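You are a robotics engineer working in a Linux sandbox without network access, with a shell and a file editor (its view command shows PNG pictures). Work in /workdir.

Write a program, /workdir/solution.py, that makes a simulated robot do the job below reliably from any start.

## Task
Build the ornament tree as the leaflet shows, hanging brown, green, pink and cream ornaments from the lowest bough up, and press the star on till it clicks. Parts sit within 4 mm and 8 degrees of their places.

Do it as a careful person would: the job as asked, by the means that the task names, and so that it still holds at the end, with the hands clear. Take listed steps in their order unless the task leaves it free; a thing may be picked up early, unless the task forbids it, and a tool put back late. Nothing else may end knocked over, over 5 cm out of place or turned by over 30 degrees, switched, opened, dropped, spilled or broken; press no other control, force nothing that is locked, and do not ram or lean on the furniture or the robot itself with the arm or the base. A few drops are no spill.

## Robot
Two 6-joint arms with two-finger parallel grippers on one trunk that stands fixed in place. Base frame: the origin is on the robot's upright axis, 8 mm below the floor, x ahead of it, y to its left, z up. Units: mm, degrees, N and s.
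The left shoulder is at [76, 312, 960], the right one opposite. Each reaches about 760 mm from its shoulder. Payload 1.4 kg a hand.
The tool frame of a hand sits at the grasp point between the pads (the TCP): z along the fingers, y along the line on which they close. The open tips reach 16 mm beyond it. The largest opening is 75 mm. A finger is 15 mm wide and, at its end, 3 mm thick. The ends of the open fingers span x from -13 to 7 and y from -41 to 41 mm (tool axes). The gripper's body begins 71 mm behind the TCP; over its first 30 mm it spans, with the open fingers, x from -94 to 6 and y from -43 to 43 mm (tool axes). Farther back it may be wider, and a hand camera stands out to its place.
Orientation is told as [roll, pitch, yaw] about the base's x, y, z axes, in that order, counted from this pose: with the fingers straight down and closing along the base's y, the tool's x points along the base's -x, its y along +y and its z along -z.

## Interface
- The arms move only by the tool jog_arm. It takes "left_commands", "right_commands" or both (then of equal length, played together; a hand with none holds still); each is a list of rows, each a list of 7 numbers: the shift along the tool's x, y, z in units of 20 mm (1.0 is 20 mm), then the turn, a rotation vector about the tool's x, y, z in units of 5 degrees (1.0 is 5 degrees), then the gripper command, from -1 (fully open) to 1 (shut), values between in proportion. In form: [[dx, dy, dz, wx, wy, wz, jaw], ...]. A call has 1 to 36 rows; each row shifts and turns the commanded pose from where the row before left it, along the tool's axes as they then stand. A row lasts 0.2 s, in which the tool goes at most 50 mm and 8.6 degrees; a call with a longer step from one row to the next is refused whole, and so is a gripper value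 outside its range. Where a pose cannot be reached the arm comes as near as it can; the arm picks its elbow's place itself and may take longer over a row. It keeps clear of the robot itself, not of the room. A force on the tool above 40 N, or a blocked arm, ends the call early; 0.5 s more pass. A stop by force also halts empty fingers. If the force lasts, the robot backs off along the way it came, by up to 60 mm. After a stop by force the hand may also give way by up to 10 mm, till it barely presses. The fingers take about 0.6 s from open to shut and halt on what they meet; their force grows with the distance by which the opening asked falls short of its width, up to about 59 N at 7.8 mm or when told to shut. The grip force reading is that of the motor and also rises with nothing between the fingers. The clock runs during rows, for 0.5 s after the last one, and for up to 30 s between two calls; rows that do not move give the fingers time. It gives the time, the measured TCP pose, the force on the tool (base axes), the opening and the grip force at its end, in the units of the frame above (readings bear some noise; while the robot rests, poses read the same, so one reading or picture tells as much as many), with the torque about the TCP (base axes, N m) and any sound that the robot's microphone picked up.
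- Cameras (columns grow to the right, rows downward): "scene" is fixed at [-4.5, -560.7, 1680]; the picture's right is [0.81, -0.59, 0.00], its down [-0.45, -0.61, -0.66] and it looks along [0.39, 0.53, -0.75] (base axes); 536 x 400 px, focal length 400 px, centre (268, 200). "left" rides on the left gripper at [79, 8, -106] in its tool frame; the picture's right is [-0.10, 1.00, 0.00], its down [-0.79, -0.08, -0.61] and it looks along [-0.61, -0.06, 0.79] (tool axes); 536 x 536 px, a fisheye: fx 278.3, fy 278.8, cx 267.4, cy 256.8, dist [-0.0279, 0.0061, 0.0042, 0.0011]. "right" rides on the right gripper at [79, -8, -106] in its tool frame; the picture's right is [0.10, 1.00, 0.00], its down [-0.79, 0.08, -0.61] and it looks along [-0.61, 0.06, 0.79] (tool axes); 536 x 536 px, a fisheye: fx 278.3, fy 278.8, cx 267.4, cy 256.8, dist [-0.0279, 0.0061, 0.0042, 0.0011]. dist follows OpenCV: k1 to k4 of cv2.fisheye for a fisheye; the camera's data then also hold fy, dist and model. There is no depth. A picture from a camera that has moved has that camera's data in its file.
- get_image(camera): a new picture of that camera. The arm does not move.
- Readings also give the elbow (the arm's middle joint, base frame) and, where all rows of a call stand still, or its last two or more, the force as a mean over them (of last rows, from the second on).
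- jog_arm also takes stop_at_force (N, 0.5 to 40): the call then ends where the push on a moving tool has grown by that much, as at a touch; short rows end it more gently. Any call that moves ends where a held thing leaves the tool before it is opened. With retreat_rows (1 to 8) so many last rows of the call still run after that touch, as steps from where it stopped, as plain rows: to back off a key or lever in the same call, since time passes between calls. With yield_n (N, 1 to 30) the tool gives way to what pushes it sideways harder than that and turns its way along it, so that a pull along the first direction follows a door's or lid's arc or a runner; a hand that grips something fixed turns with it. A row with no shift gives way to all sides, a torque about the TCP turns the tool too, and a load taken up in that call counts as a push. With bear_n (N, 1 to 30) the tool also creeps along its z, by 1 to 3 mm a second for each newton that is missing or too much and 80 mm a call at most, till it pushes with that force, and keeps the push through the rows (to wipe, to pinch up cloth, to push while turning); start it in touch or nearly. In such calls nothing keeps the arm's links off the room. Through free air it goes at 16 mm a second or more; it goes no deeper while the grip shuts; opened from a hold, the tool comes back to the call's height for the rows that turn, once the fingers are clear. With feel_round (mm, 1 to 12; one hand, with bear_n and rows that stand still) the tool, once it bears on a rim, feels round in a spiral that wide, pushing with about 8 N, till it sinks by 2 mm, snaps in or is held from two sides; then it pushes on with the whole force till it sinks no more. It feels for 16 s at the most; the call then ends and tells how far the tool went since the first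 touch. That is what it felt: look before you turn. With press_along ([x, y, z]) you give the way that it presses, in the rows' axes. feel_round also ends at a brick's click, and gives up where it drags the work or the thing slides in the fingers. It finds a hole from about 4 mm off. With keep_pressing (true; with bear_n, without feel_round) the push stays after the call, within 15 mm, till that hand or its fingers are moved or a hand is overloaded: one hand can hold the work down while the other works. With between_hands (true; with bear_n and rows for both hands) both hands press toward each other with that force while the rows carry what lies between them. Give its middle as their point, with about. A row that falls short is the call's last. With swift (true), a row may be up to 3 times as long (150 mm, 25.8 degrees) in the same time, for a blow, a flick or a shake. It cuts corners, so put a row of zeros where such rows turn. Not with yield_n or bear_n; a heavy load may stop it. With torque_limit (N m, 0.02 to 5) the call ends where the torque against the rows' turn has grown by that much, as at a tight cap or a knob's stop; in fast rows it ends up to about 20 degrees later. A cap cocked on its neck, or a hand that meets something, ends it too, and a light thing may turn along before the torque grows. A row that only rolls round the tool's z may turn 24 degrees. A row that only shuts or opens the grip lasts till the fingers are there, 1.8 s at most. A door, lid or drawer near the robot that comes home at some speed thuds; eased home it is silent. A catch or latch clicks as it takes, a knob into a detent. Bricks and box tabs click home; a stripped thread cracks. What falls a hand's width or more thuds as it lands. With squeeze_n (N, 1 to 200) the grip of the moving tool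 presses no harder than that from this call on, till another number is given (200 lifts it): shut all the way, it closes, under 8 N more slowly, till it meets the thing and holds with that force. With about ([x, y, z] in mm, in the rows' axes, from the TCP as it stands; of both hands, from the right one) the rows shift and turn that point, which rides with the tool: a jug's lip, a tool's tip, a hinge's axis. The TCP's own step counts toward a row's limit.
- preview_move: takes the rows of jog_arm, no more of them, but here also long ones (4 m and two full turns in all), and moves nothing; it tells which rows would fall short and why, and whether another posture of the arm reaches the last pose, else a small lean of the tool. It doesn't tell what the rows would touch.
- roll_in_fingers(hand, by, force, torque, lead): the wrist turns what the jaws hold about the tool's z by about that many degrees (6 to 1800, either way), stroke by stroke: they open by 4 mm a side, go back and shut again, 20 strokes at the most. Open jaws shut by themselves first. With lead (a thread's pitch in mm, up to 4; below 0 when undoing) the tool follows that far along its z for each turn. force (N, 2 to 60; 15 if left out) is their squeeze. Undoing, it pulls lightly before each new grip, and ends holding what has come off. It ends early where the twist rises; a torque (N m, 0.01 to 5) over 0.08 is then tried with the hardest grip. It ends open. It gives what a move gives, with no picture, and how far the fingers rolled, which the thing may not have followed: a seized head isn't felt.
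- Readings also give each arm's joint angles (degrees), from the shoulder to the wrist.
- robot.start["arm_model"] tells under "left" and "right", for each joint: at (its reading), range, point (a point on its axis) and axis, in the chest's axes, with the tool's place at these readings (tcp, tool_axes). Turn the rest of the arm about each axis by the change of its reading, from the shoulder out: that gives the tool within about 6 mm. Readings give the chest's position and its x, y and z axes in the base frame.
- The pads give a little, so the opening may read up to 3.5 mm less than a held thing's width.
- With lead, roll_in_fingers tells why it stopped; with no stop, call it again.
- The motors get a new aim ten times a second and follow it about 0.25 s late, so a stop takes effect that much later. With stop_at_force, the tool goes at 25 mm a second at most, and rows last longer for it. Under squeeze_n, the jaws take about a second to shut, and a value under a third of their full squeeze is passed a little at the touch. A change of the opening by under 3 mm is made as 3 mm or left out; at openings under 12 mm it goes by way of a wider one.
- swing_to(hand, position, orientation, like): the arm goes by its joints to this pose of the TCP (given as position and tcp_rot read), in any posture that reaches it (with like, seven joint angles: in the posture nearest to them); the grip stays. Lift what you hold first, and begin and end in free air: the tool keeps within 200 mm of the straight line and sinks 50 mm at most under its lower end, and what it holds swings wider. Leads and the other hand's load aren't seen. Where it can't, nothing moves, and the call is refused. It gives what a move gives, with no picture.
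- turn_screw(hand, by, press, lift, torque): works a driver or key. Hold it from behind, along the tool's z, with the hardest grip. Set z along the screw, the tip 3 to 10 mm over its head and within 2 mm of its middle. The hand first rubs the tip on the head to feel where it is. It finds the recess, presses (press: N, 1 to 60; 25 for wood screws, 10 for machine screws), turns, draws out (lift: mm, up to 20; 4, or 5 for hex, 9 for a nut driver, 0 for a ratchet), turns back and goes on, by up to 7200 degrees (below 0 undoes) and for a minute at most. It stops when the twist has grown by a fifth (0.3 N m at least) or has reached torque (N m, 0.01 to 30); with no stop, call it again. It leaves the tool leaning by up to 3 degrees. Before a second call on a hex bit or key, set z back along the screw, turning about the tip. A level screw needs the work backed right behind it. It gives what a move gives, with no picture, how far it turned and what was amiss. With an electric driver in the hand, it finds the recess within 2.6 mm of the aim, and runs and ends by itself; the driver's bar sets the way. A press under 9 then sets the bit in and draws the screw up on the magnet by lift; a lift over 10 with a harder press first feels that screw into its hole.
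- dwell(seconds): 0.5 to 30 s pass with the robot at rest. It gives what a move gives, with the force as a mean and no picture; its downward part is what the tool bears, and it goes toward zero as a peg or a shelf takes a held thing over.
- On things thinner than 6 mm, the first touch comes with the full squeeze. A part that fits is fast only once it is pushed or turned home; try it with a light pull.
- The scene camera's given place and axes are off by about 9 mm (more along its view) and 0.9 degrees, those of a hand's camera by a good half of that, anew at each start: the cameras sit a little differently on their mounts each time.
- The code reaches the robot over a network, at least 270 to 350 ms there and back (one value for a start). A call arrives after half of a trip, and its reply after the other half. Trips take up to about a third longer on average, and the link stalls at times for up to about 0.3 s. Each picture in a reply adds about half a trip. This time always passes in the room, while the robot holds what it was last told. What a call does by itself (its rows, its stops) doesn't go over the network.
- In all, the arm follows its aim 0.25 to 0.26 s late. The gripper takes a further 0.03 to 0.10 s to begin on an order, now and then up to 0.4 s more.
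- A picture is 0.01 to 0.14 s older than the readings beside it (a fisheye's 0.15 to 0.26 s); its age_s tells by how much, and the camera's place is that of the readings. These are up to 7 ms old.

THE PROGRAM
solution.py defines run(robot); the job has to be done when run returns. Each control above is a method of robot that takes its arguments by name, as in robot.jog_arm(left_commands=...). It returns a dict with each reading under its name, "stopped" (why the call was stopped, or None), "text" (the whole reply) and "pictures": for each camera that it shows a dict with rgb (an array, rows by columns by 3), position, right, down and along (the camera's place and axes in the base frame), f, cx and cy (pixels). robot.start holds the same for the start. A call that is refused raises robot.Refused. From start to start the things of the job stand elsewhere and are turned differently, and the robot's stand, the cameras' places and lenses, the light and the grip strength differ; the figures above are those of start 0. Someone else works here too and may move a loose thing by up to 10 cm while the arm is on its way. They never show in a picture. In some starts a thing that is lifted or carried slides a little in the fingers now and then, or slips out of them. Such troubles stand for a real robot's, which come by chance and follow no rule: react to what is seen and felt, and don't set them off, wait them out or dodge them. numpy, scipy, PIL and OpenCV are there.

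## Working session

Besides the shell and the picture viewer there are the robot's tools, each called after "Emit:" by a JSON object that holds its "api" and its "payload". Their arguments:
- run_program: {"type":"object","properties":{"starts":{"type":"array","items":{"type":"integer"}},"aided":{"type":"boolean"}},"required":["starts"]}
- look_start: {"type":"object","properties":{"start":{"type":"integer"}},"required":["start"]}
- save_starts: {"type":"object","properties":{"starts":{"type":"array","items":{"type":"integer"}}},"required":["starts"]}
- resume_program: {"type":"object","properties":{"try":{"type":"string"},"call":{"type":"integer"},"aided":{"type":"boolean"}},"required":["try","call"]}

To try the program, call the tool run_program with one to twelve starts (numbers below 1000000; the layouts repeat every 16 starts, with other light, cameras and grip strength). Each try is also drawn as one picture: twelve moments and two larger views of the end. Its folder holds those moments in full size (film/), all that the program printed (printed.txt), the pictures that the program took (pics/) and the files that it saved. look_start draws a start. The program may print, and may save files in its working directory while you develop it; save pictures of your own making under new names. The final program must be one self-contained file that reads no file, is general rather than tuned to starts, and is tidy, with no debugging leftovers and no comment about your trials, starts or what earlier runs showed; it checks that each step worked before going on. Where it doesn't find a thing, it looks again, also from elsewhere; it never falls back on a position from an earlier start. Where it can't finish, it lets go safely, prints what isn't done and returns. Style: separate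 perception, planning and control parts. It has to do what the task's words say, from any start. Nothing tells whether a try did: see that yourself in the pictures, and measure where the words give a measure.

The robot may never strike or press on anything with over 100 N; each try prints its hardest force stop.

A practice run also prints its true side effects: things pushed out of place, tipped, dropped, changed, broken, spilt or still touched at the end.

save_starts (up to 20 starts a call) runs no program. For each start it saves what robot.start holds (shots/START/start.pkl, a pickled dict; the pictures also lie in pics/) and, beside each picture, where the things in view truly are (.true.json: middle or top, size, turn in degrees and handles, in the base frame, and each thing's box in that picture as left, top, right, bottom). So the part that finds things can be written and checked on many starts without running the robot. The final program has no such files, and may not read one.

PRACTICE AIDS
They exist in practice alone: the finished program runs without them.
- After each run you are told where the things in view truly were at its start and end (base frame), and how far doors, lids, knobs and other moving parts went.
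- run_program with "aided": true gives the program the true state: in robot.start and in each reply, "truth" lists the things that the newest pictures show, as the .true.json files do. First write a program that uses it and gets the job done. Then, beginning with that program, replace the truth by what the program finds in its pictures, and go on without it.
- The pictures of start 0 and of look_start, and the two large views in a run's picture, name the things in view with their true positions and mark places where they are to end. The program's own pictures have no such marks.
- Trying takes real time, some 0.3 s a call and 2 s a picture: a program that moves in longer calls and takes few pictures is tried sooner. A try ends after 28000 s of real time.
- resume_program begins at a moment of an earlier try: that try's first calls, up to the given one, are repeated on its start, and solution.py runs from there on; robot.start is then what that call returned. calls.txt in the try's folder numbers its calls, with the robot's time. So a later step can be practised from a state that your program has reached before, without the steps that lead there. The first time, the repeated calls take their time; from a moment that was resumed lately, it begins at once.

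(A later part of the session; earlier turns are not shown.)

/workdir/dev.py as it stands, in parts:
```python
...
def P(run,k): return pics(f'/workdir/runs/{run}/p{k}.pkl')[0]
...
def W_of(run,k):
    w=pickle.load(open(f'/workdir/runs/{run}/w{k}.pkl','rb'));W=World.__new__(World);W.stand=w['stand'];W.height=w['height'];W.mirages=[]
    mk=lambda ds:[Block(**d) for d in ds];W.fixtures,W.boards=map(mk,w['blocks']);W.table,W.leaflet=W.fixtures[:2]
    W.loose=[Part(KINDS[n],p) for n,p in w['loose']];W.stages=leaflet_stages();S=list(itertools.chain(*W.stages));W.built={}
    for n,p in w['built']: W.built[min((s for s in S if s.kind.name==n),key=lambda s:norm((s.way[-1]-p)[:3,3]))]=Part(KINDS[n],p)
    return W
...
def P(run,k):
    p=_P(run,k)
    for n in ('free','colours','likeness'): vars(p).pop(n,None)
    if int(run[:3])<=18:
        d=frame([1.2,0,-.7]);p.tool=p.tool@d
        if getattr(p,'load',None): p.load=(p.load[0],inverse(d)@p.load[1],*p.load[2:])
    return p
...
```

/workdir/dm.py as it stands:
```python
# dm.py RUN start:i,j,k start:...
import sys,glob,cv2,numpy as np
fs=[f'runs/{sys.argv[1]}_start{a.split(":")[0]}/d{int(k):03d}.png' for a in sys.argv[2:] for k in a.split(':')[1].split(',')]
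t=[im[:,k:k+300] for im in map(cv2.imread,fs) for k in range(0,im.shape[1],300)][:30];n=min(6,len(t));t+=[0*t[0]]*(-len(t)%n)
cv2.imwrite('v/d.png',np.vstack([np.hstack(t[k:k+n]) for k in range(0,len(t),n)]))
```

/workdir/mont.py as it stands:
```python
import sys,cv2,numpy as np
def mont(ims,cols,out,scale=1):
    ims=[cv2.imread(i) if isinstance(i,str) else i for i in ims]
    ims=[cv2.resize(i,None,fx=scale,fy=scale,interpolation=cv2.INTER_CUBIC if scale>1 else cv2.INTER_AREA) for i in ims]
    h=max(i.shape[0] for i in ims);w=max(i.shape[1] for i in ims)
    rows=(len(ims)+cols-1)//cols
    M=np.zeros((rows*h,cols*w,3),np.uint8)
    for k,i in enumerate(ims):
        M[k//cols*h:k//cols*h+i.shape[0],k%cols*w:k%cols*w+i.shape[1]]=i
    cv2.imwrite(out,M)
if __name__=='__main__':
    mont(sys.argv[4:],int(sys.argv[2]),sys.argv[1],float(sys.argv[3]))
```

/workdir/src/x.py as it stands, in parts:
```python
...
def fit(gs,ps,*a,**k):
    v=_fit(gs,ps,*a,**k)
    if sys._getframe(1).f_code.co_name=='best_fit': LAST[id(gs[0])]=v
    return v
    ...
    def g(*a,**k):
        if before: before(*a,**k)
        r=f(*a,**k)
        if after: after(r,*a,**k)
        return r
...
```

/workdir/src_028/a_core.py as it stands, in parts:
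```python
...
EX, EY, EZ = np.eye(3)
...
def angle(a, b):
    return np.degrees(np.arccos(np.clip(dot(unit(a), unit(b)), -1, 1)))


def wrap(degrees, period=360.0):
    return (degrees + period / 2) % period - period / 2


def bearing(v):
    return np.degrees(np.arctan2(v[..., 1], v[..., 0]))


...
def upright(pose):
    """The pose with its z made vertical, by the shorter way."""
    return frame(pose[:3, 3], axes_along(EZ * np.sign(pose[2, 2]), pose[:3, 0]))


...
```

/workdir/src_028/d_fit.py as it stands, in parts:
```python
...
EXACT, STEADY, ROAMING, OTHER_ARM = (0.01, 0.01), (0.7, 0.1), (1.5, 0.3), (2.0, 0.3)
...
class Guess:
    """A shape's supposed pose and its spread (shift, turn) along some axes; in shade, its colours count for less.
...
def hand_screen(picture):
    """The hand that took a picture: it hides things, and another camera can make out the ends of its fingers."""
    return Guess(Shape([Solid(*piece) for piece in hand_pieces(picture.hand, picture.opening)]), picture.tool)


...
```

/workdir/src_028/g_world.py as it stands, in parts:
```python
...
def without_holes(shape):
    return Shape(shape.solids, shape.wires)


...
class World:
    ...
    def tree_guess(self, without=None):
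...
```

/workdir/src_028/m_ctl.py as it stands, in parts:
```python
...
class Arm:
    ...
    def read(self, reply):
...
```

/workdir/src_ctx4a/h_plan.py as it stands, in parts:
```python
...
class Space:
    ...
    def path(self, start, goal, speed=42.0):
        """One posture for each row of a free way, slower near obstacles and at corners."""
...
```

```bash
cd /workdir; head -c 600 runs/030_start108/calls.txt; echo; sed -n 700,704p runs/030_start108/calls.txt | cut -c1-400; cat src/y4.py; cat src/d_fit.py | sed -n 60,200p
```

```text
1 1.9 s jog_arm
2 3.5 s jog_arm
3 7.3 s jog_arm
4 9.6 s jog_arm
5 10.6 s jog_arm
6 12.8 s jog_arm
7 13.2 s get_image
8 16.3 s jog_arm
9 16.6 s get_image
10 19.0 s jog_arm
11 19.3 s get_image
12 22.9 s jog_arm
13 23.2 s get_image
14 25.8 s jog_arm
15 26.1 s get_image
16 29.3 s jog_arm
17 29.6 s get_image
18 33.4 s jog_arm
19 33.7 s get_image
20 38.1 s jog_arm
21 38.3 s get_image
22 43.9 s jog_arm
23 44.2 s get_image
24 49.8 s jog_arm
25 50.1 s get_image
26 53.3 s jog_arm
27 53.6 s get_image
28 58.0 s jog_arm
29 59.2 s jog_arm
30 61.4 s jog_arm
31 61.7 s get_image
32 65.0 s jog_arm
33 65.3 s get
700 1939.2 s jog_arm
701 1939.5 s get_image
702 1940.0 s get_image
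703 1943.6 s jog_arm
704 1945.5 s jog_arm
import numpy as np
from scipy.spatial.transform import Rotation as R
np.set_printoptions(precision=1,suppress=True)
def run(robot):
    S=dict(r=robot.start,jaw=1.);rng=np.random.default_rng(0)
    def axes(): return R.from_euler('xyz',S['r']['right_tcp_rot'],degrees=True).as_matrix()@np.diag([-1.,1,-1])
    def pos(): return np.array(S['r']['right_position'])
    def mv(d,w=(0,0,0),n=4,**o):
        A=axes();S['r']=robot.jog_arm(right_commands=[[*(A.T@d/20/n),*(A.T@w/5/n),S['jaw']]]*n,**o)
    def to(p,A):
        for g in (1,.7): mv(g*(p-pos()),g*R.from_matrix(A@axes().T).as_rotvec(degrees=True))
    def jaw(w,**o): S['jaw']=1-w/37.5;mv(np.zeros(3),n=1,**o)
    def tr():
        T=robot.get_image(camera='scene')['truth']
        if not any('pink' in t['name'] and abs(t['centre'][1]-77)<25 for t in T): T=T+robot.get_image(camera='right')['truth']
        b=[t for t in T if t['name'].startswith('short fir')]
        if b: S['b']=b[0]
        b=S['b'];t=min((t for t in T if 'pink' in t['name']),key=lambda t:np.linalg.norm(np.subtract(t['centre'],[523,77,892])))
        y=(b['yaw']+119+90)%180-90-119;S['B']=B=R.from_euler('z',y,degrees=True).as_matrix()
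        return B.T@(np.array(t['centre'])-b['centre'])-[72.4,0,-37],(t['yaw']-y+90)%180-90,t['tilt']
    print('held',*tr());mv(np.array([-1.6,.4,-12.4]),n=5);print('low',*tr());P0,A0=pos()-S['B']@tr()[0],axes()
    jaw(55.4)
    for _ in range(10): print('  ',*tr())
    jaw(75)
    for d in (1,1,2,2,3,5,5,10,10,20): robot.dwell(seconds=d);print('  dwell',d,*tr())
    for k in range(36):
        to(P0,A0);jaw(0,squeeze_n=4.);mv(np.array([0,0,9.]));c,y,t=tr()
        off=rng.uniform([-3,-4.5,-1.5],[3,4.5,5]);yaw=rng.uniform(-8,8)
        mv(S['B']@((off-c)*[1,1,0]),np.array([0,0,yaw-y]));mv((off-c)*[0,0,1]);pre=tr()
        jaw(55.4);robot.dwell(seconds=1);jaw(75);to(P0,A0);robot.dwell(seconds=25);a=tr();robot.dwell(seconds=.7);b=tr()
        print('T',k,'want',off,round(yaw),'pre',*pre,'post',*a,b[1:])
            points, outward = silhouette(rim, eye, spacing / 2)
            beyond = eye + (points - eye) * (other[0, 2] - eye[2]) / (rim[0, 2] - eye[2])
            through = (abs(beyond[:, :2]).max(1) < other[0, 0]) & (other is not rim)
            marks.append(("edge", points[through], outward[through]))
            if angle(eye - rim.mean(0), rim.mean(0)) < 64 and through.mean() < 0.7:
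                marks.append(("hole", points[~through], outward[~through]))
        for crease in self.creases:
            if abs(wrap(bearing(eye) - bearing(crease[0]))) < 33:
                points, tangents = along_line(crease, spacing)
                marks.append(("edge", points, unit(np.cross(tangents, points - eye))))
        return marks


@dataclass
class Guess:
    """A shape's supposed pose and its spread (shift, turn) along some axes; in shade, its colours count for less.

    Fitting tells what share of its lines were seen, in all and by material, and how much speaks for it.
    """

    shape: Shape
    pose: np.ndarray
    spread: tuple = (0.01,) * 6
    axes: np.ndarray = field(default_factory=lambda: np.eye(3))
    shade: float = 0.0
    support: float = 0.0
    seen: dict = field(default_factory=dict)
    evidence: float = 0.0

    @property
    def merit(self):
        return np.mean([self.support, *self.seen.values()])


def hand_screen(picture):
    """The hand that took a picture: it hides things, and another camera can make out the ends of its fingers."""
    return Guess(Shape([Solid(*piece) for piece in hand_pieces(picture.hand, picture.opening)]), picture.tool)


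def visible_marks(guess, guesses, picture):
    """A guess's marks that nothing hides and that stand out from what lies behind them."""
    eye = apply(inverse(guess.pose), picture.eye)
    for material, points, outward in guess.shape.marks(eye, np.clip(norm(eye) / 90, 1.3, 3.5)):
        beside = apply(guess.pose, points + 0.5 * outward)
        rays, depth = unit(beside - picture.eye), norm(beside - picture.eye)
        clear = (sample(picture.free, picture.project(beside)[:, None] + 2 * AROUND).min(1) > 0) & (depth > 35)
        nearest, leeway = np.full(len(rays), np.inf), np.zeros(len(rays))
        for other in guesses if clear.any() else ():
            local = apply(inverse(other.pose), picture.eye), rays @ other.pose[:3, :3]
            for solid in other.shape.solids_along(*local):
                entry = solid.entry(*local)
                leeways = {solid.material or "grey": 60, "hole": -5, "edge": -18 if guess.shape.holes else -2}
                leeway[entry < nearest] = leeways.get(material, 1)
                nearest = np.minimum(nearest, entry)
        clear &= nearest > depth + leeway
        if clear.any():
            yield material, points[clear], outward[clear]


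def find_lines(picture, material, shade, pixels, across, scale, reach):
    """Offset (in pixels) and strength of the best edge or wire within reach on each search line."""
    half = np.clip(1.2 * scale + 1.3, 2, 10)
    span = int(2 * reach + 2 * half) + 8
    offsets = np.arange(-span, span + 1) / 2
    lines = pixels[:, None] + across[:, None] * offsets[:, None]
    aside = across[:, None, ::-1] * [0.7, -0.7]
    colours = (sample(picture.colours, lines + aside) + sample(picture.colours, lines - aside)) / 2

    def at(values, offset):
        return np.roll(values, -round(2 * offset), 1)

    if material == "wire":
        yellow = ndimage.gaussian_filter1d(colours @ YELLOW, max(scale, 0.8), 1)
        response = yellow - (at(yellow, half) + at(yellow, -half)) / 2
        rise = np.maximum(yellow - np.maximum(at(yellow, half), at(yellow, -half)), 0)
        strength = rise ** 2 / (rise ** 2 + 0.07 ** 2)
    else:
        step = at(colours, 1) - at(colours, -1)
        response = norm(step - 0.55 * step.mean(-1, keepdims=True))
        contrast = response / (colours.mean(-1) + 0.5)
        strength = contrast ** 2 / (contrast ** 2 + 0.05 ** 2)
    if material in MATERIALS:
        like = sample(picture.likeness[material], lines) / 255
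        inside, outside = (at(like, -1.5) + at(like, -2.5)) / 2, (at(like, 2) + at(like, 3)) / 2
        strength *= np.sqrt(np.maximum(inside, shade)) * (step.sum(-1) > 0 if material == "hole" else 1 - 0.75 * outside)
    free = sample(picture.free, lines) > 0
    before, after = at(response, -0.5), at(response, 0.5)
    strength *= (response > before) & (response >= after) & at(free, 2.5) & at(free, -2.5) & (abs(offsets) <= reach)
    best = np.arange(len(pixels)), (strength * np.exp(-(offsets / reach) ** 2)).argmax(1)
    shift = (after - before)[best] / (4 * (2 * response - before - after)[best] + 1e-9)
    return offsets[best[1]] + np.clip(shift, -0.25, 0.25), strength[best]


def fit(guesses, pictures, reach, wobble=STEADY, screens=()):
    """Moves the guesses till their lines lie on those of the pictures; gives each picture's corrected pose."""
    first, starts = 6 * len(guesses), [guess.pose for guess in guesses]
    swell = first + 6 * len(pictures)
    # The state holds a twist for each guess and each picture, and by how much blur swells each outline.
    spreads = [*(guess.spread for guess in guesses), np.broadcast_to(wobble, (len(pictures), 2)).repeat(3),
               [0.1] * len(guesses) * len(pictures)]
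    stiffness = np.diag(np.concatenate(spreads) ** -2.0)
    axes = linalg.block_diag(*(guess.axes for guess in guesses for _ in range(2)))
    stiffness[:first, :first] = axes @ stiffness[:first, :first] @ axes.T
    state, views = np.zeros(len(stiffness)), [picture.twin() for picture in pictures]
    reaches = np.repeat(np.geomspace(reach, 1.0, 2 + int(np.log2(reach))), 3)
    for round_, reach in enumerate(reaches):
        if round_ % 3 == 0:
            marks = [(g, v, *mark) for g, guess in enumerate(guesses) for v, view in enumerate(views)
                     for mark in visible_marks(guess, [*guesses, *screens], view)]
        normal, slope = stiffness.copy(), -stiffness @ state
        tally = [{} for _ in guesses]
        for g, v, material, points, outward in marks:
            pose, view = guesses[g].pose, views[v]
            places = apply(pose, points)
            pixels, by_place, by_camera = pixel_slopes(view, places)
            along = (by_place @ np.cross(outward @ pose[:3, :3].T, places - view.eye)[..., None])[..., 0]
            across = unit(along[:, ::-1] * [-1, 1])
            scales = view.lens[0] / norm(places - view.eye)
            scale = np.median(scales)
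            within = np.clip(reach * scale, 2.0, 40)
            miss, strength = find_lines(view, material, guesses[g].shade, pixels, across, scale, within)
            rows = np.zeros((len(miss), len(state)))
            by_shift = (across[:, None] @ by_place)[:, 0]
            rows[:, 6 * g:6 * g + 6] = np.hstack([by_shift, np.cross(np.radians(places - pose[:3, 3]), by_shift)])
            rows[:, first + 6 * v:first + 6 * v + 6] = (across[:, None] @ by_camera)[:, 0, :6]
            rows[:, swell + g * len(views) + v] = material not in ("wire", "hole", "edge")
            noise = np.hypot(0.65, ROUGHNESS.get(material, 0.15) * scales)
            weight = strength / (1 + (miss / np.maximum(within / 3, noise)) ** 2) / noise ** 2
            normal += rows.T @ (rows * weight[:, None])
            slope += rows.T @ (weight * miss)
            hits = (strength > 0.25) * np.exp(-0.3 * (miss / noise) ** 2)
            tally[g][material] = tally[g].get(material, 0) + np.array([hits.sum(), len(hits)])
        state += np.linalg.solve(normal, slope)
        for g, guess in enumerate(guesses):
            guess.pose = nudged(starts[g], state[6 * g:6 * g + 6])
        for v, view in enumerate(views):
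            view.move_to(nudged(pictures[v].pose, state[first + 6 * v:first + 6 * v + 6]))
        state[swell:] = 0
    for g, guess in enumerate(guesses):
        hits, count = sum(tally[g].values(), np.array([0, 5]))
        guess.support, guess.evidence = hits / count, hits - 0.3 * count
```

```bash
cd /workdir; cat > t58.py <<'EOF'
# t58.py RUN kfrom kto : yaw of each built bough in each picture pair between states
exec(open('dev.py').read())
run=sys.argv[1];T=lambda f:os.path.getmtime(f'runs/{run}/{f}')
L=open(f'runs/{run}/log.txt').read().splitlines()
# picture index at each shot
calls=[l.split() for l in open(f'runs/{run}/calls.txt')];pt=[float(c[1]) for c in calls if c[3]=='get_image']
ct=[];t=0
for l in L:
    w=l.lstrip('! ').split()
    if len(w)>2 and w[0].isdigit() and w[1] in 'lr': t=float(w[0])
    if l.startswith('CONFIRM True'): ct.append(t+1.5)
for k in range(int(sys.argv[2]),int(sys.argv[3])):
    W=W_of(run,k);J=[j for j,t in enumerate(pt) if ct[k-1]<t<=ct[k]];print('state',k,list(W.built)[-1].kind.name)
    J=J[::-1]
    for j in J[1::2][::-1]:
        ps=[P(run,j),P(run,j+1)]
        if min(angle(W.stand[:3,3]-60*EZ-p.eye,p.pose[:3,2]) for p in ps)>50: continue
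        limbs=[p for p in W.built.values() if p.kind.family=='bough']
        tree=W.tree_guess();ps=fit([tree],ps,8,ROAMING,[hand_screen(p) for p in ps])
        W2=copy.copy(W) if 'copy' in dir() and hasattr(copy,'copy') else __import__('copy').copy(W);W2.built={s:p for s,p in W.built.items() if p not in limbs};W2.stand=tree.pose
        gs=[Guess(without_holes(p.kind.shape),tree.pose@upright(p.pose),(.7,.7,1,.7,.7,3),shade=.1) for p in limbs]
        fit([*gs,W2.tree_guess()],ps,6,screens=[hand_screen(p) for p in ps])
        print(' ',j,'t',pt[j],'load' if ps[0].load else '    ',' | '.join('%6.1f (%3.0f)'%(wrap(bearing(g.pose[:3,0]),90),g.evidence) for g in gs),flush=True)
EOF
(timeout 500 python3 t58.py 030_start108 11 16 > /tmp/a.txt 2>&1 &) ; timeout 500 python3 t58.py 030_start72 2 8;timeout 500 python3 t58.py 030_start67 11 16; timeout 500 python3 t58.py 030_start67 2 5; cat /tmp/a.txt
```

```text
state 2 longest bough
  69 t 558.0 load    7.2 (267)
  75 t 613.3 load    7.6 (183)
  77 t 618.4 load    7.7 (190)
  79 t 637.6         9.2 ( 44)
state 3 brown ball
  81 t 653.8         7.0 ( 48)
  85 t 709.5         8.6 ( -2)
  87 t 719.7         7.6 ( 88)
  89 t 746.4         7.6 (132)
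  93 t 795.5         7.9 ( 99)
  95 t 822.4         7.5 (156)
  97 t 828.3         7.9 ( 78)
  99 t 869.0         7.3 ( 77)
  101 t 889.2         7.1 ( 87)
  103 t 896.3         7.5 ( 54)
  105 t 938.9         6.8 ( 12)
  107 t 943.0         7.1 (  3)
  113 t 1092.5         7.2 ( 85)
  115 t 1104.3         7.7 ( 81)
  117 t 1152.8 load   10.3 (  2)
  119 t 1157.5 load    9.3 (  2)
  121 t 1178.7         7.5 (134)
state 4 brown ball
  124 t 1199.6         9.7 ( 65)
  126 t 1235.0 load    7.6 (108)
  128 t 1239.5 load    7.6 (109)
  130 t 1254.8 load    7.0 (118)
  132 t 1281.4         7.2 (153)
state 5 bead
  139 t 1342.4 load    7.9 ( 63)
  141 t 1364.7 load    6.9 (124)
  143 t 1369.6 load    6.9 (128)
  145 t 1373.7 load    6.9 (128)
  147 t 1388.3 load    6.0 (133)
  149 t 1412.0         5.9 (146)
state 6 long bough
  152 t 1438.8         6.7 ( -2) |    8.8 ( 15)
  154 t 1486.2 load    5.7 ( 69) |    7.6 ( 79)
  156 t 1491.4 load    5.9 ( 64) |    7.7 ( 75)
  158 t 1513.1         6.1 ( 80) |    8.3 ( 67)
state 7 green ball
  163 t 1571.0 load    6.8 ( 43) |    8.0 ( 70)
  165 t 1576.2 load    7.0 ( 46) |    8.5 ( 55)
state 11 pink drop
  172 t 1539.2 load  -16.8 ( 52) |  -18.8 ( 63) |  -18.3 ( 82)
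  174 t 1546.0 load  -17.1 ( 55) |  -19.1 ( 65) |  -19.0 (110)
  176 t 1577.9 load  -17.0 ( 65) |  -19.2 ( 64) |  -17.5 ( 51)
  178 t 1586.0 load  -17.0 ( 28) |  -18.8 ( 95) |  -17.5 ( 72)
  180 t 1618.7 load  -16.8 (150) |  -19.5 (136) |  -19.2 (131)
  182 t 1624.9 load  -16.7 (154) |  -19.4 (136) |  -19.2 (123)
  184 t 1644.5       -17.4 (115) |  -21.2 ( 25) |  -19.1 ( 67)
state 12 pink drop
  187 t 1659.6       -17.3 ( 45) |  -19.6 ( 38) |  -19.4 ( 45)
  189 t 1692.8 load  -17.1 ( 65) |  -19.3 ( 58) |  -19.1 (176)
  191 t 1698.5 load  -17.1 ( 64) |  -19.3 ( 56) |  -19.1 (176)
  193 t 1703.4 load  -17.1 ( 67) |  -19.3 ( 60) |  -19.1 (176)
  195 t 1718.3 load  -17.1 ( 88) |  -19.2 ( 80) |  -19.3 (192)
  197 t 1736.9       -17.2 ( 48) |  -18.5 ( 90) |  -19.3 ( 64)
state 13 bead
  206 t 1815.1 load  -16.9 ( 96) |  -19.0 ( 93) |  -19.0 (168)
  208 t 1821.1 load  -16.9 ( 95) |  -19.1 (100) |  -19.0 (166)
  210 t 1826.6 load  -16.9 ( 94) |  -19.1 ( 95) |  -19.1 (170)
  212 t 1843.4 load  -18.2 (126) |  -20.2 (133) |  -20.3 (167)
  214 t 1862.5       -18.2 ( 31) |  -20.3 (127) |  -20.3 ( 73)
state 14 shortest bough
  217 t 1881.7       -18.5 ( 55) |  -20.3 ( 58) |  -20.2 ( 35) |  -20.5 ( 32)
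  219 t 1912.1 load  -18.5 (122) |  -20.9 ( 71) |  -20.4 ( 75) |  -21.4 ( 88)
  221 t 1918.9 load  -18.4 (129) |  -20.7 ( 65) |  -20.5 ( 80) |  -21.9 (113)
  223 t 1941.8       -18.3 (145) |  -20.8 (134) |  -19.9 (107) |  -20.8 (107)
state 15 cream drop
  228 t 1994.5 load  -18.2 ( 62) |  -20.3 ( 23) |  -20.4 ( 81) |  -20.6 ( 42)
  230 t 2002.0 load  -18.3 ( 52) |  -20.2 ( 21) |  -20.4 ( 61) |  -20.5 ( 44)
  234 t 2041.8 load  -18.0 ( 23) |  -20.3 ( 30) |  -19.9 ( 64) |  -20.4 (104)
  236 t 2074.9 load  -18.2 ( 57) |  -20.2 ( 12) |  -20.4 ( 85) |  -20.7 (108)
  238 t 2082.1 load  -18.4 ( 56) |  -20.1 ( 18) |  -20.3 ( 81) |  -20.6 (109)
  240 t 2107.2       -17.6 ( 74) |  -19.8 (139) |  -18.4 (106) |  -20.1 (108)
state 2 longest bough
  67 t 545.1       -17.8 (119)
  69 t 578.1 load  -17.9 ( 68)
  71 t 583.4 load  -17.1 ( 70)
  73 t 604.9       -18.1 (167)
state 3 brown ball
  82 t 691.1       -16.8 (144)
state 4 brown ball
  85 t 706.3       -13.8 ( 85)
  87 t 741.0 load  -15.2 (120)
  89 t 745.9 load  -15.3 (115)
  91 t 759.8 load  -15.1 (148)
  93 t 786.3       -15.2 (122)
state 11 pink drop
  226 t 1821.2       -22.4 ( 81) |  -22.8 ( 62) |  -21.9 ( 52)
  228 t 1850.0 load  -22.4 ( 95) |  -22.6 (100) |  -22.3 ( 67)
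  230 t 1855.1 load  -22.2 (109) |  -22.5 (107) |  -19.9 ( 72)
  232 t 1874.6       -22.9 ( 77) |  -22.6 (133) |  -23.5 ( 72)
state 12 pink drop
  237 t 1934.4 load  -22.3 ( 44) |  -22.7 ( 88) |  -22.7 (141)
  239 t 1939.5 load  -22.3 ( 49) |  -22.7 ( 89) |  -22.7 (131)
  241 t 1953.7 load  -22.3 ( 69) |  -22.3 (118) |  -22.6 (111)
  243 t 1973.5       -22.3 ( 64) |  -22.6 ( 49) |  -22.4 (123)
state 13 bead
  248 t 2031.0 load  -22.5 ( 35) |  -22.9 ( 66) |  -22.3 ( 47)
  250 t 2041.7 load  -22.4 ( 73) |  -22.4 ( 96) |  -22.6 ( 58)
  252 t 2073.7 load  -22.7 ( 24) |  -22.5 ( 85) |  -22.8 (103)
  254 t 2079.7 load  -22.9 ( 22) |  -22.5 ( 89) |  -22.9 (103)
  256 t 2084.3 load  -22.8 ( 22) |  -22.6 ( 87) |  -22.9 (104)
  258 t 2098.3 load  -22.8 ( 29) |  -22.4 ( 96) |  -22.8 (118)
  260 t 2116.2       -22.7 (  7) |  -22.5 ( 40) |  -22.7 ( 21)
state 14 shortest bough
  265 t 2182.7 load  -21.9 ( 72) |  -22.9 ( 71) |  -22.8 ( 42) |  -22.5 (110)
  267 t 2188.3 load  -22.0 ( 73) |  -22.4 ( 74) |  -22.6 ( 42) |  -22.4 (112)
  269 t 2208.3       -22.0 ( 57) |  -22.7 (132) |  -22.4 (127) |  -22.3 (156)
state 15 cream drop
  272 t 2229.3       -22.6 ( -1) |  -21.6 ( 41) |  -22.9 ( -2) |  -22.5 ( -2)
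  274 t 2262.0 load  -22.3 ( 26) |  -22.7 ( 71) |  -22.5 ( 41) |  -20.7 ( 79)
  276 t 2269.4 load  -22.8 (  8) |  -24.4 (  4) |  -23.4 ( -2) |  -21.1 ( 23)
  278 t 2296.4 load  -22.2 ( 64) |  -23.3 ( 46) |  -21.7 ( 32) |  -25.7 ( 20)
  280 t 2301.1 load  -22.2 ( 75) |  -22.9 ( 81) |  -22.0 ( 48) |  -22.3 ( 74)
  282 t 2330.4 load  -22.1 ( 90) |  -21.9 (134) |  -22.4 (110) |  -22.5 ( 95)
  284 t 2336.4 load  -22.1 ( 99) |  -20.7 ( 42) |  -22.4 (101) |  -22.6 ( 79)
  286 t 2353.9       -23.2 ( 12) |  -22.6 ( 94) |  -24.9 (151) |  -22.5 (209)
```

```bash
cd /workdir; f(){ awk -v a=$2 -v b=$3 '{t=$1; sub("!!","",t)} t ~ /^[0-9]+$/ {T=t+0} T>=a && T<=b' runs/$1/log.txt | tr -s ' ' | grep -v -E "^ (rivals|limb)" | cut -c1-170; }; f 030_start108 2322 2354; echo; f 030_start67 2066 2108; echo; f 030_start67 655 692; python3 dm.py 030 108:119,120 67:105,106,107; cat src/n_crew.py
```

```text
 2326 r n25 [596.4 160.6 947.5] lead [ 1.2 -1.4 -2.5 -0.2 -0.3 0. ] F [-2. -1. 1.] w 41.0 
 2330 l n15 [ 553.9 202.9 1080. ] lead [-0.1 0.7 -1. 0.1 0. 0.2] F [-0. -0. 0.] w 55.1 
shot 118 aim_at 0.69 cream0.71 wood0.43 wire0.74 | 0.59 wood0.85 walnut0.67 fir0.44 wire0.71 | 0.60 fir0.51 wire0.80 | 0.59 grey0.62
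 inhand [ -3.4 0.3 2.5 -11.3 2.2 -2.5] discord [ 2.5 2.9 -1.2]
HOVER [ -0.9 0.1 -5.4 2.9 0.2 -10.6]
 2336 r n4 [595.8 160.6 937.2] lead [ 0.8 -1.4 2.4 0.3 -0.3 -0.1] F [ 4. 2. -1.] w 41.0 
shot 119 aim_at 0.69 cream0.74 wood0.42 wire0.72 | 0.51 walnut0.74 fir0.29 wood0.85 wire0.70 | 0.73 fir0.64 wire0.90 | 0.56 grey0.59
 inhand [-0. -0.1 0.1 0.1 0. 0.1] discord [ 1.3 -0. 0.5]
HOVER [ 0.4 -0.2 5.7 0.6 -0.4 -0.1]
 2341 r n5 [573.9 168.8 937.2] lead [ 0.5 -0.7 2.9 0.3 -0.3 0. ] F [ 4. 2. -0.] w 41.0 
 2342 r n4 [572.5 170.4 929.9] lead [ 1.4 -1.4 -1.5 -0. -0. 0.1] F [ 0. -1. 2.] w 41.0 
 2344 r n1 [572.8 169.9 930.3] lead [ 1.1 -0.9 -1.8 -0. -0. 0.1] F [-1. -0. 0.] w 55.1 
 2346 r n6 [555.8 129.4 932.4] lead [ 0.8 -1.9 1. 0. -0. 0. ] F [ 3. 3. -1.] w 55.1 
 2352 r n25 [ 222.2 -429.4 1099.8] lead [ 1.1 -2.7 0.8 -0.3 0.1 0.2] F [1. 0. 0.] w 55.1 
 2354 l n6 [ 540.5 126.1 1006. ] lead [-1.3 0.3 -1.4 0.3 0.1 0.3] F [ 4. -2. 1.] w 55.1 

 2070 r n30 [467. 88.6 940.4] lead [ 0. -3.1 0.4 0.1 0.3 -0.2] F [-1. 0. -0.] w 40.2 
 2074 l n17 [ 537.4 126.2 1025.3] lead [ 0.9 -1.6 0.8 -0.1 0.3 -0.2] F [-4. 0. -2.] w 55.4 
shot 113 aim_at 0.56 cream0.69 wood0.57 wire0.46 | 0.69 wood0.55 walnut0.81 fir0.63 wire0.85 | 0.44 fir0.40 wire0.51 | 0.71 grey0.73
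 inhand [ 1. -0.3 -1.7 1.3 -0.7 1. ] discord [ 1.3 -0.6 -1.4]
HOVER [ 1.4 -1.2 -2.1 -1.2 0.6 -0.2]
 2082 r n2 [467.9 86.8 937.8] lead [ 0.4 -2.5 0.9 0.3 -0.2 -0.1] F [2. 7. 1.] w 40.2 
shot 114 aim_at 0.55 cream0.61 wood0.64 wire0.47 | 0.70 wood0.60 walnut0.82 fir0.62 wire0.83 | 0.41 fir0.30 wire0.62 | 0.70 grey0.72
 inhand [ 0. 0.1 0.4 -0.2 0.2 0.1] discord [ 0.1 -0.4 0.2]
HOVER [ 0.3 1.7 4.3 2.3 -1.2 0.5]
 2088 r n5 [460.9 64.8 934.3] lead [-0.7 -1.4 2.9 0.4 -0.2 0.1] F [ 3. 6. -0.] w 40.2 
 2090 r n4 [460.1 65.4 925.4] lead [-1.1 -1. 1.6 0.6 -0.2 -0.1] F [2. 2. 1.] w 40.2 
 2091 r n1 [460.4 65.9 924.1] lead [-1.4 -1.5 2.9 0.4 -0. -0.1] F [ 2. 2. -1.] w 55.2 
 2094 r n8 [422.5 76.4 969.3] lead [-1. -1.9 2.8 0.5 -0.3 -0.1] F [ 0. 1. -1.] w 55.2 
 trip 3 0 top 1116.0 
 2102 r n36 [ 319.4 -353.5 1106.7] lead [-1.5 -1.8 0.2 0.2 -0.1 0.1] F [ 2. -0. 2.] w 55.2 
 2104 r n6 [ 225.6 -430.1 1105.7] lead [-2.9 -3.7 -3.3 0.3 0.2 -0.3] F [ 0. -0. 3.] w 55.2 
 2107 l n9 [481.7 143.5 938.1] lead [ 2.5 1. 1.6 -0. 0.2 -0.2] F [2. 0. 0.] w 55.4 
 trip 3 0 top 1094.0 

 662 r n36 [595. -13.7 816.6] lead [-0.5 -1.7 -0.8 -0. 0.2 0. ] F [-8. -4. 0.] w 40.7 
 663 r n1 [595.2 -13.6 817. ] lead [-0.7 -1.8 -1.2 -0. 0.3 0. ] F [-5. -2. 0.] w 40.7 
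 667 l n19 [560.2 60.4 857.2] lead [-2.3 -3.7 -0.7 -0.1 0.3 -0.4] F [-3. 0. 0.] w 23.2 
shot 28 aim_at 0.80 brown0.78 wood0.75 wire0.82 | 0.89 walnut0.89 | 0.76 fir0.73 wire0.87 | 0.66 grey0.67
 inhand [ 1.7 0.2 -1.5 -1. 0.1 0.3] discord [ 0.1 1.9 -1.1]
HOVER [-1. 3.2 -2.4 -1.1 0.2 -0.2]
 672 r n2 [594.3 -10.3 815.3] lead [-0.7 -1.9 -1.9 -0.2 0.4 0.1] F [-5. -2. 0.] w 40.7 
shot 29 aim_at 0.81 brown0.79 wood0.75 wire0.82 | 0.88 walnut0.89 | 0.79 fir0.76 wire0.92 | 0.68 grey0.69
 inhand [ 0. -0. 0. 0.1 0. -0. ] discord [-0.1 0.5 0.2]
HOVER [-0.3 0.3 0.2 -0.1 -0.4 0. ]
 676 r n6 [569.1 -2.6 808.5] lead [ 0.9 -1.9 0.1 0. -0.1 -0. ] F [ 8. 2. -2.] w 40.7 
 678 r n4 [571.8 -2.6 800.4] lead [-0.6 -1.8 -1.9 -0.2 -0.1 -0. ] F [ 4. 2. -0.] w 40.7 
 680 r n1 [571.6 -2.4 799.9] lead [-0.4 -2. -1.4 -0.1 -0.1 0. ] F [-0. -0. 1.] w 54.7 
 682 r n6 [556.9 -25. 834.9] lead [-1.8 -0.7 0.7 0. -0.1 0.1] F [ 3. 3. -1.] w 54.7 
 686 l n19 [ 213.6 431.5 1102.6] lead [ 0.5 -2.8 0.7 -0.1 0.4 -0.5] F [ 0. -1. 0.] w 23.2 
 trip 3 0 top 973.0 
 691 r n16 [ 597.3 -106.4 839.3] lead [-1.1 0.3 -1.6 0.2 0.3 0.1] F [-5. 1. 0.] w 54.7 
class Crew:
    """Both arms, moving and looking clear of each other and of all that is known."""

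    def __init__(self, robot):
        self.arms = [Arm(robot, hand) for hand in HANDS]
        self.random = np.random.default_rng(0)
        self.world = None

    def other(self, arm):
        return self.arms[arm is self.arms[0]]

    @property
    def holder(self):
        return next((arm for arm in self.arms if arm.load), None)

    def nearest(self, place):
        """The free arm that is nearest to a place."""
        return min(self.arms, key=lambda arm: (bool(arm.load), norm(arm.model.base[:3, 3] - place)))

    def blocks(self, without=None):
        return self.world.blocks(without) if self.world else ROBOT_BODY + UNEXPLORED

    def make_room(self, arm, postures):
        """Parks the other arm if it stands near any of these postures."""
        other = self.other(arm)
        if gaps(arm.space([]).spheres(arm.model.links(postures)), other.obstacles).min() < MARGIN:
            self.travel(other, PARKED)

    def travel(self, arm, joints):
        """Moves an arm by a free way; if the robot balks at that, by one that gives its other parts a wider berth."""
        if abs(arm.joints - joints).max() > 0.5:
            other = self.other(arm).obstacles
            space = arm.space(self.blocks() + other)
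            try:
                arm.follow(Trip(space, arm.joints, joints, self.random).poses(), rest=1)
            except Balk:
                arm.follow(Trip(replace(space, shunned=ROBOT_BODY + other), arm.joints, joints, self.random).poses(), rest=1)

    def go(self, arm, joints):
        """Moves an arm once the other one, if it is idle, is parked; arms that cross are undone in the order that works."""
        other = self.other(arm)
        if np.isnan(joints).any():
            raise Setback("a pose is out of reach")
        if not other.load and abs(other.joints - PARKED).max() > 3:
            try:
                self.travel(other, PARKED)
            except Setback:
                self.travel(arm, PARKED)
                self.travel(other, PARKED)
        self.travel(arm, joints)

    def unfold(self):
        for arm in self.arms:
            arm.move(frame([*arm.tool[:2, 3], 1065]) @ tool_axes(0, -25), step=16)
        for arm in self.arms:
            self.travel(arm, PARKED)

    def face(self, arm, points, rate, without=None, distance=160.0, keep_off=()):
        """Turns an arm's camera on some points, from a direction that rate likes."""
        other = self.other(arm)
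        space = arm.space([*self.blocks(), *keep_off, *(other.obstacles if other.load else [])])
        screens = self.blocks(without) + (Space(other.model, [], other.opening).obstacles(other.joints) if other.load else [])
        try:
            self.go(arm, viewpoint(space, arm.joints, points, screens, rate, self.random, distance, 250))
        except Impasse:
            self.go(arm, viewpoint(space, PARKED, points, screens, rate, self.random, distance, 40))

    def look(self, arm, points, rate, without=None, distance=160.0):
        self.face(arm, points, rate, without, distance)
        return arm.picture()
```

View /workdir/v/d.png

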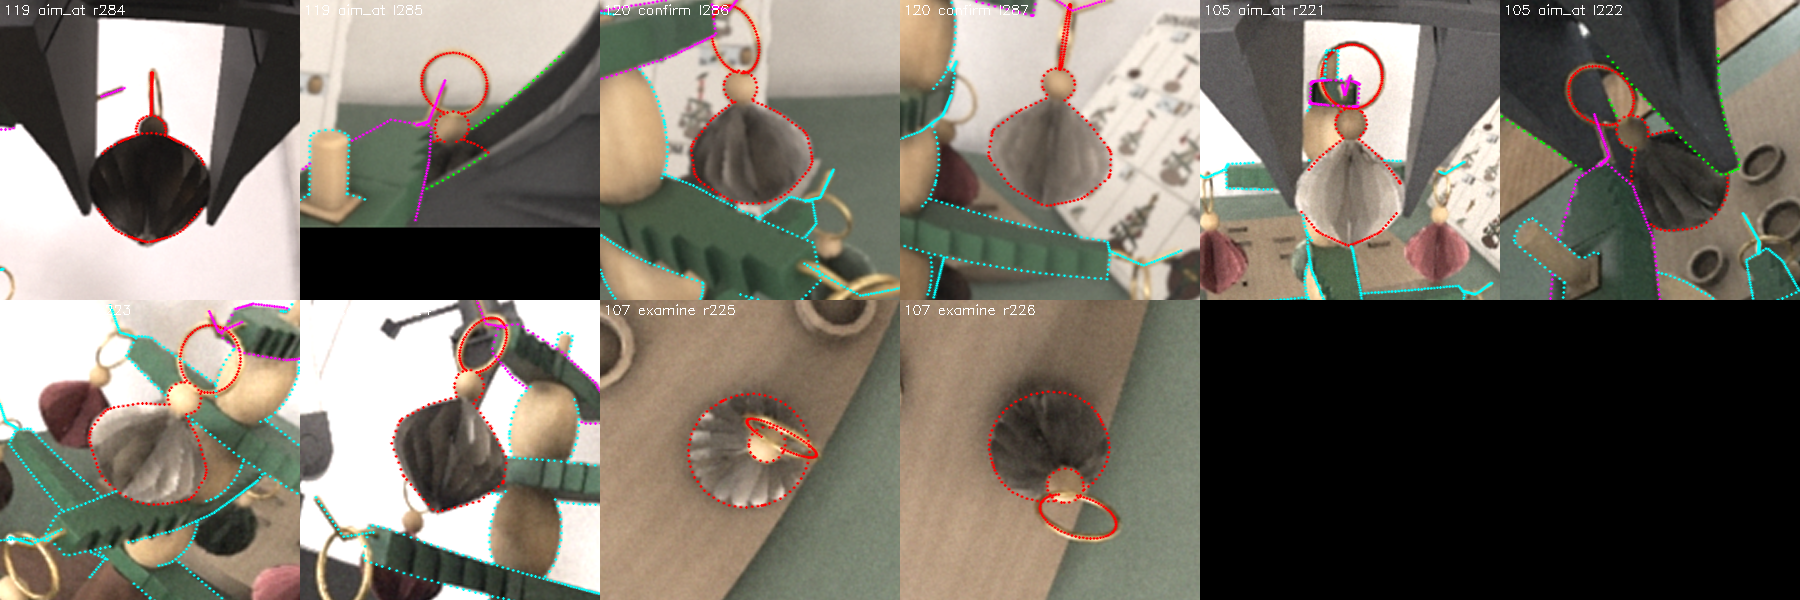

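```bash
cd /workdir; sed -n 1,143p src/i_grasp.py; sed -n 1,135p src/h_plan.py
```

```text
# =============================================================================
# Planning: grasps, hand-overs and places
# =============================================================================

# By how much a hand opens wider than a part: as a rule, and in a tight corner.
SPARE, TIGHT = 11.0, 6.0
# The opening of a hand that pushes a part.
FORK = 12
# Where the forearm is, is less well known than where the hand is.
PADDING = 12.0
HOVER = 12.0
APPROACH = 45.0
WIGGLE = 4.0
CORNERS = (QUARTERS @ turn(EZ, 45))[:, :3, 0]
FIRMEST = 200.0
STAR_PUSHES = (3, 6, 9, 13, 17, 21, 25, 29, 33)


@dataclass
class Grasps:
    """Tool poses in a part's frame, the spots, widths and forces of their grips, and their merits for carrying and placing."""

    tool: np.ndarray
    spot: np.ndarray
    width: np.ndarray
    force: np.ndarray
    carrying: np.ndarray
    placing: np.ndarray

    def __getitem__(self, index):
        return Grasps(*(values[index] for values in vars(self).values()))

    @property
    def gape(self):
        """How wide a hand opens to take the part from the other one."""
        return np.maximum(self.width + SPARE + 3, 30)


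def hand_gaps(side, tools, openings, blocks):
    """The least distance from the blocks of a hand at each of the tool poses."""
    least, steps = np.zeros(len(tools)), np.round(openings / 2) * 2
    for opening in np.unique(steps):
        chosen = np.flatnonzero(steps == opening)
        for batch in np.array_split(chosen, len(chosen) // 2000 + 1):
            least[batch] = gaps(carried_spheres(tools[batch], hand_spheres(side, opening)), blocks).min(-1)
    return least


@cache
def grasps_for(kind):
    """Random grasps of a kind of part, in which the hand touches it only with the pads."""
    random, count = np.random.default_rng(0), {"bough": 40000, "star": 40000}.get(kind.family, 10000)
    spin, depth, style = random.uniform([0, 2, 0], [360, 7, 1], (count, 3)).T
    spot, (slant, carrying, placing) = np.zeros((count, 3)), np.zeros((3, count))
    approach, force = random.uniform(0, 360, count), np.full(count, 30.0)
    if kind.family == "bough":
        length, flat, askew = kind.shape.wires[0][0, 0], style < 0.2, style > 0.4
        spot[:, 0] = random.uniform(8 - length, length - 8, count) * np.where(askew, 1, random.random(count))
        spin = random.choice([0, 180], count)
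        slant = askew * random.uniform(-40, 40, count) + flat * random.choice([-90, 90], count)
        across, lean = np.interp(abs(spot[:, 0]), [16, length], [25, 13]), np.radians(abs(slant))
        width = across * np.cos(lean) + 12 * np.sin(lean)
        # A slanted grip holds two opposite edges, of which one lies deeper between the fingers.
        stagger = askew * abs(across * np.sin(lean) - 12 * np.cos(lean))
        # Fingertips that lean along the bough reach down with a corner.
        corner = 6 * abs(np.sin(np.radians(approach))) * (random.random(count) < 0.5) * (lean < 0.2)
        depth = depth + (5 + corner) * ~flat - stagger / 2 * (lean > 0.2)
        carrying = -abs(spot[:, 0]) / np.where(flat, 80, 20) - askew * (1 + lean * (depth - 4))
        # Held by its edges, a bough would pivot in the fingers and jam on the post.
        placing, force = np.where(flat, -abs(spot[:, 0]) / 20, -np.inf), np.where(askew, 25, FIRMEST)
    elif kind.family == "trunk":
        spot[:, 2] = random.uniform(-18, 23, count)
        width, carrying = 34 - 0.16 * spot[:, 2], -abs(spot[:, 2]) / 60
    elif kind.family == "bead":
        width = np.full(count, 31.0)
    elif kind.family == "star":
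        # By the tube, by the faces, or from a point to the opposite notch.
        style = np.digitize(style, [0.6, 0.75])
        point, over = 72 * random.integers(1, 5, count) * (style == 2), random.choice([0, 180], count)
        outward = np.choose(style, [random.uniform(-41, -32, count), random.uniform(0, 8, count), 5])
        spot = outward[:, None] * (rotation(point[:, None] * EY) @ EZ)
        spin, slant = np.choose(style, [spin, over, 90]), (style == 2) * (point + over + 90)
        width, depth = np.choose(style, [20.0, 10, 50]), depth + np.choose(style, [5, 4, 6])
        carrying, placing = np.choose(style, [0, 0, -3]), np.choose(style, [0, -1, -np.inf])
        # Pinched hard or aslant by its rim, the star would spring out of the fingers.
        carrying, force = carrying - (style == 2) * abs(wrap(approach - 90, 180)) / 15, np.where(style == 2, 7, FIRMEST)
    else:
        slant, width = random.normal(0, 4 if "drop" in kind.name else 30, count), np.full(count, ORNAMENT)
        carrying, force = -abs(slant) / 90, np.full(count, 4.0)
    tool = frame(spot) @ turn(EZ, spin) @ turn(EX, slant) @ turn(EY, approach) @ frame(-depth[:, None] * EZ)
    if kind is STAR:
        # Fingers that graze a point as they close on the tube twist the star.
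        grazing = (style == 0) & (hand_gaps(1, tool, width, kind.blocks[1:]) < 1.8)
        carrying, placing = carrying - grazing, np.where(grazing, -np.inf, placing)
    grasps = Grasps(tool, spot, width, force, carrying - (depth / 16) ** 2, placing)
    return grasps[hand_gaps(1, tool, width + 6, kind.blocks) > 0]


def lifted(tool, heights):
    """The tool drawn upward within the plane of its fingers."""
    closing = tool[..., :3, 1]
    return frame(np.asarray(heights, float)[:, None] * unit(EZ - closing * closing[..., 2:])[..., None, :]) @ tool[..., None, :, :]


def withdrawn(tool, distances):
    return tool[..., None, :, :] @ frame(-np.asarray(distances, float)[:, None] * EZ)


def rocking(corner, vigour):
    """Poses, relative to the post's top, that dip one corner of a square hole over it, then level and wiggle it down."""
    rows = np.arange(34)
    shift, height, tilt, wiggle = (np.interp(rows, [0, 4, 12, 27, 32, 33], course) for course in (
        [4, 4, -3, -3, 0, 0], [3, -2, -2.5, -5, -9, -10.5], [4, 4, 4, -2 / vigour, 0, 0], [0, 0, 1, 1, 0, 0]))
    return (frame(np.sqrt(vigour) * shift[:, None] * corner + height[:, None] * EZ) @ turn(np.cross(EZ, corner), vigour * tilt)
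            @ turn(EZ, (WIGGLE - 2 + 1.5 * vigour) * wiggle * np.sin(rows * np.pi / 3)))


def circling(vigour):
    """Poses, relative to the pin's top, that circle a round hole over it while they sink."""
    phases = np.linspace(0, 1080, 19)
    shifts = (1 + vigour) * np.sin(np.radians(phases / 6))[:, None] * (rotation(phases[:, None] * EZ) @ EX)
    return np.concatenate([raised(frame(), [3]), raised(frame(shifts), np.linspace(0, -7, 19)), raised(frame(), [-9, -10.5])])


def ease(model, legs, wanted, strict=True):
    """How easily an arm runs through legs (tool poses by grasp, openings, blocks), for the wanted grasps."""
    least_slack, least_room = (5, 1) if strict else (1.5, -2)
    slack, room = np.where(wanted, 99.0, -99.0), np.full(len(wanted), FAR)
    for tools, _, _ in legs:
        left = slack > least_slack
        slack[left] = np.minimum(slack[left], model.slack(model.solve(tools[left])).min(-1))
    for tools, openings, blocks in legs:
        steps = np.round(openings / 2) * 2
        for k, opening in itertools.product(range(tools.shape[1]), np.unique(steps)):
            left = (slack > least_slack) & (room > least_room) & (steps == opening)
            if left.any():
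                space = Space(model, blocks, opening, padding=PADDING)
                room[left] = np.minimum(room[left], space.clearance(model.solve(tools[left, k])))
    merit = -5 / np.maximum(slack, 1) - 3 / np.maximum(room + 1, 1)
    return np.where((slack > least_slack) & (room > least_room), merit, -np.inf)


def inland(table, places):
# =============================================================================
# Planning: clearance and paths
# =============================================================================

ROBOT_BODY = [replace(block, radius=8) for block in (
    box((-150, -432, 793), (154, 432, 852)), box((-150, -50, 850), (-18, 50, 1750)),
    *(Block(frame([60, y, 935]), (57, 57, 90), cylinder=True) for y in (300, -300)))]
UNEXPLORED = [box((230, -900, 600), (1200, 900, 1022)), box((560, -900, 600), (1200, 900, 1110)),
              box((100, 570, 600), (1200, 900, 1600))]
PARKED = np.array([-35.0, -28, 100, 75, 90, -20])
SURVEY = np.array([[-20.0, -7, 91, 78, 91, 4], [-15, 13, 70, 78, 103, 61], [5, 14, 66, 78, 112, 75],
                   [0, 13, 70, 80, 90, 0], [-25, 1, 80, 78, 66, -40], [-18, 11, 72, 82, 68, -98],
                   [24, 1, 84, 80, 74, -77], [61, 21, 69, 62, 114, -91], [28, 17, 66, 74, 85, -11],
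                   [24, 27, 54, 81, 78, 98], [35, 26, 55, 65, 87, 58]])
CAMERA, WRIST = np.array([[79.0, 0, -106], [-44, 0, -166]])
MARGIN, FAR = 16.0, 45.0


@cache
def hand_spheres(side, opening):
    """Spheres (x, y, z, radius) that fill the gripper and its camera, in the tool frame."""
    spheres = []
    for z, back, thickness in ((14.5, -6, 3), (7.5, -12, 3.7), (0, -19, 4.5), (-8, -26, 6.3), (-16, -34, 8.7),
                               (-26, -43, 13), (-38, -54, 17), (-50, -70, 21), (-62, -96, 23)):
        radius, front = thickness / 2, 7.5 - z / 14
        for x in np.linspace(back + radius, front - radius, round((front - back) / max(thickness, 6.5))):
            spheres += [(x, sign * (opening / 2 + radius), z, radius) for sign in (1, -1)]
    spheres += [(x, y, -83, 18) for x in (-80, -56, -32, -6) for y in (-30, -10, 10, 30)]
    spheres += [(x, y, -80, 15) for x in (-87, -1) for y in (-37, 37)]
    spheres += [(-44, 0, z, 37) for z in (-110, -138, -166)] + [(-82, 0, -104, 21)]
    spheres += [(x, 5 * side, -124, 11) for x in (0, 15, 30, 45, 60)] + [(88, 9 * side, -120, 24)]
    return np.array(spheres, float)


LINK_SPHERES = {
    1: np.array([(0, 0, 170, 40), (0, 0, 264, 58)], float),
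    2: np.array([(40, 0, 45, 55), (100, 0, 60, 40), (150, 0, 60, 40), (200, 0, 60, 40)], float),
    3: np.array([(0, 0, 0, 46), (30, 0, 45, 36), (74, 0, 52, 35), (74, 0, 78, 35)], float),
}
ARM_SPHERES = sum(map(len, LINK_SPHERES.values()))


def carried_spheres(pose, spheres):
    centres = apply(pose, spheres[:, :3])
    return np.concatenate([centres, np.broadcast_to(spheres[:, 3:], centres.shape[:-1] + (1,))], -1)


def gaps(spheres, blocks):
    """Each sphere's distance to the nearest block, up to FAR."""
    flat = spheres.reshape(-1, 4)
    x, y, z, radius = np.ascontiguousarray(flat.T, np.float32)
    nearest = np.full(len(flat), FAR)
    for block in blocks:
        centre = np.float32(block.pose[:3, 3])
        extent = np.float32(abs(block.pose[:3, :3]) @ block.half + block.radius + FAR)
        near = np.flatnonzero((abs(z - centre[2]) - radius < extent[2]) & (abs(y - centre[1]) - radius < extent[1]))
        near = near[abs(x[near] - centre[0]) - radius[near] < extent[0]]
        if len(near):
            nearest[near] = np.minimum(nearest[near], block.distance(flat[near, :3]) - flat[near, 3])
    return nearest.reshape(spheres.shape[:-1])


@dataclass
class Space:
    """The room in which one arm moves, with its opening and spheres round its load (tool frame).

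    Shunned blocks seem nearer, and the links behind the hand seem thicker by the padding.
    """

    model: ArmModel
    blocks: list
    opening: float = 75.0
    load: np.ndarray = field(default_factory=lambda: np.zeros((0, 4)))
    shunned: list = field(default_factory=list)
    padding: float = 0.0

    def spheres(self, links):
        hand = np.vstack([hand_spheres(self.model.side, round(self.opening)), self.load])
        return np.concatenate([carried_spheres(links[k], s) for k, s in (*LINK_SPHERES.items(), (5, hand))], -2)

    def obstacles(self, joints):
        """The arm in a posture, as the other arm has to reckon with it."""
        spheres = self.spheres(self.model.links(joints))
        hand = hand_spheres(self.model.side, round(self.opening))
        spheres[:, 3] += np.r_[[10] * ARM_SPHERES, 6 * (hand[:, 2] < -70), [0] * len(self.load)]
        return [Cluster(spheres[:ARM_SPHERES]), Cluster(spheres[ARM_SPHERES:])]

    def reckoned_room(self, joints):
        """How far the arm is from where the robot, which goes by its motors' readings, keeps it off its body."""
        spheres = self.spheres(self.model.links(joints - self.model.error["offset"])) - np.r_[self.model.error["base"], 0]
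        return gaps(spheres + [0, 0, 0, 7], ROBOT_BODY).min(-1)

    def clearance(self, joints):
        """Free distance round the arm for each posture; far below zero if the joints do not allow it."""
        allowed = self.model.slack(joints) > 1
        links = self.model.links(joints[allowed])
        spheres = self.spheres(links)
        spheres[:, :ARM_SPHERES, 3] += self.padding
        hand = spheres[:, ARM_SPHERES:]
        beside = (hand[..., :3] - links[1][:, None, :3, 3]) @ links[1][:, :3, :3]
        beside[..., 2] -= np.clip(beside[..., 2], 0, 264)
        result = np.full(allowed.shape, -99.0)
        result[allowed] = np.min([gaps(spheres, self.blocks).min(-1), (norm(beside) - hand[..., 3]).min(-1) - 50,
                                  self.reckoned_room(joints[allowed])], 0)
        if self.shunned:
            result[allowed] = np.minimum(result[allowed], 0.4 * gaps(spheres, self.shunned).min(-1))
        return result

    def travel_of(self, joints):
        """How far any part of the arm goes from each posture to the next."""
        return norm(np.diff(self.spheres(self.model.links(joints))[..., :3], axis=0)).max(-1)

    def between(self, start, end):
        return np.linspace(start, end, int(self.travel_of(np.linspace(start, end, 5)).sum() / 9) + 2)


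class Trip:
    """The search for a free way between two postures; near these, it may come as close to things as they do."""

    def __init__(self, space, start, goal, random):
        self.space, self.ends, self.random, self.margin = space, np.array([start, goal]), random, MARGIN
        self.room, self.places = space.clearance(self.ends), space.model.tool(self.ends)[:, :3, 3]

    def free_part(self, a, b):
        """The postures along a straight leg as far as it is free, and whether that is all of it."""
        joints = self.space.between(a, b)
        away = norm(self.space.model.tool(joints)[:, None, :3, 3] - self.places) + abs(joints[:, None] - self.ends).max(-1)
        free = self.space.clearance(joints) >= np.minimum((self.room - 1.5 + self.margin * away / 200).min(1), self.margin)
        return joints[:np.argmin(np.r_[True, free[1:], False])], free[1:].all()

    def free(self, a, b):
        return self.free_part(a, b)[1]

    def venture(self, tree):
        """A random posture, mostly one near those of a tree."""
```

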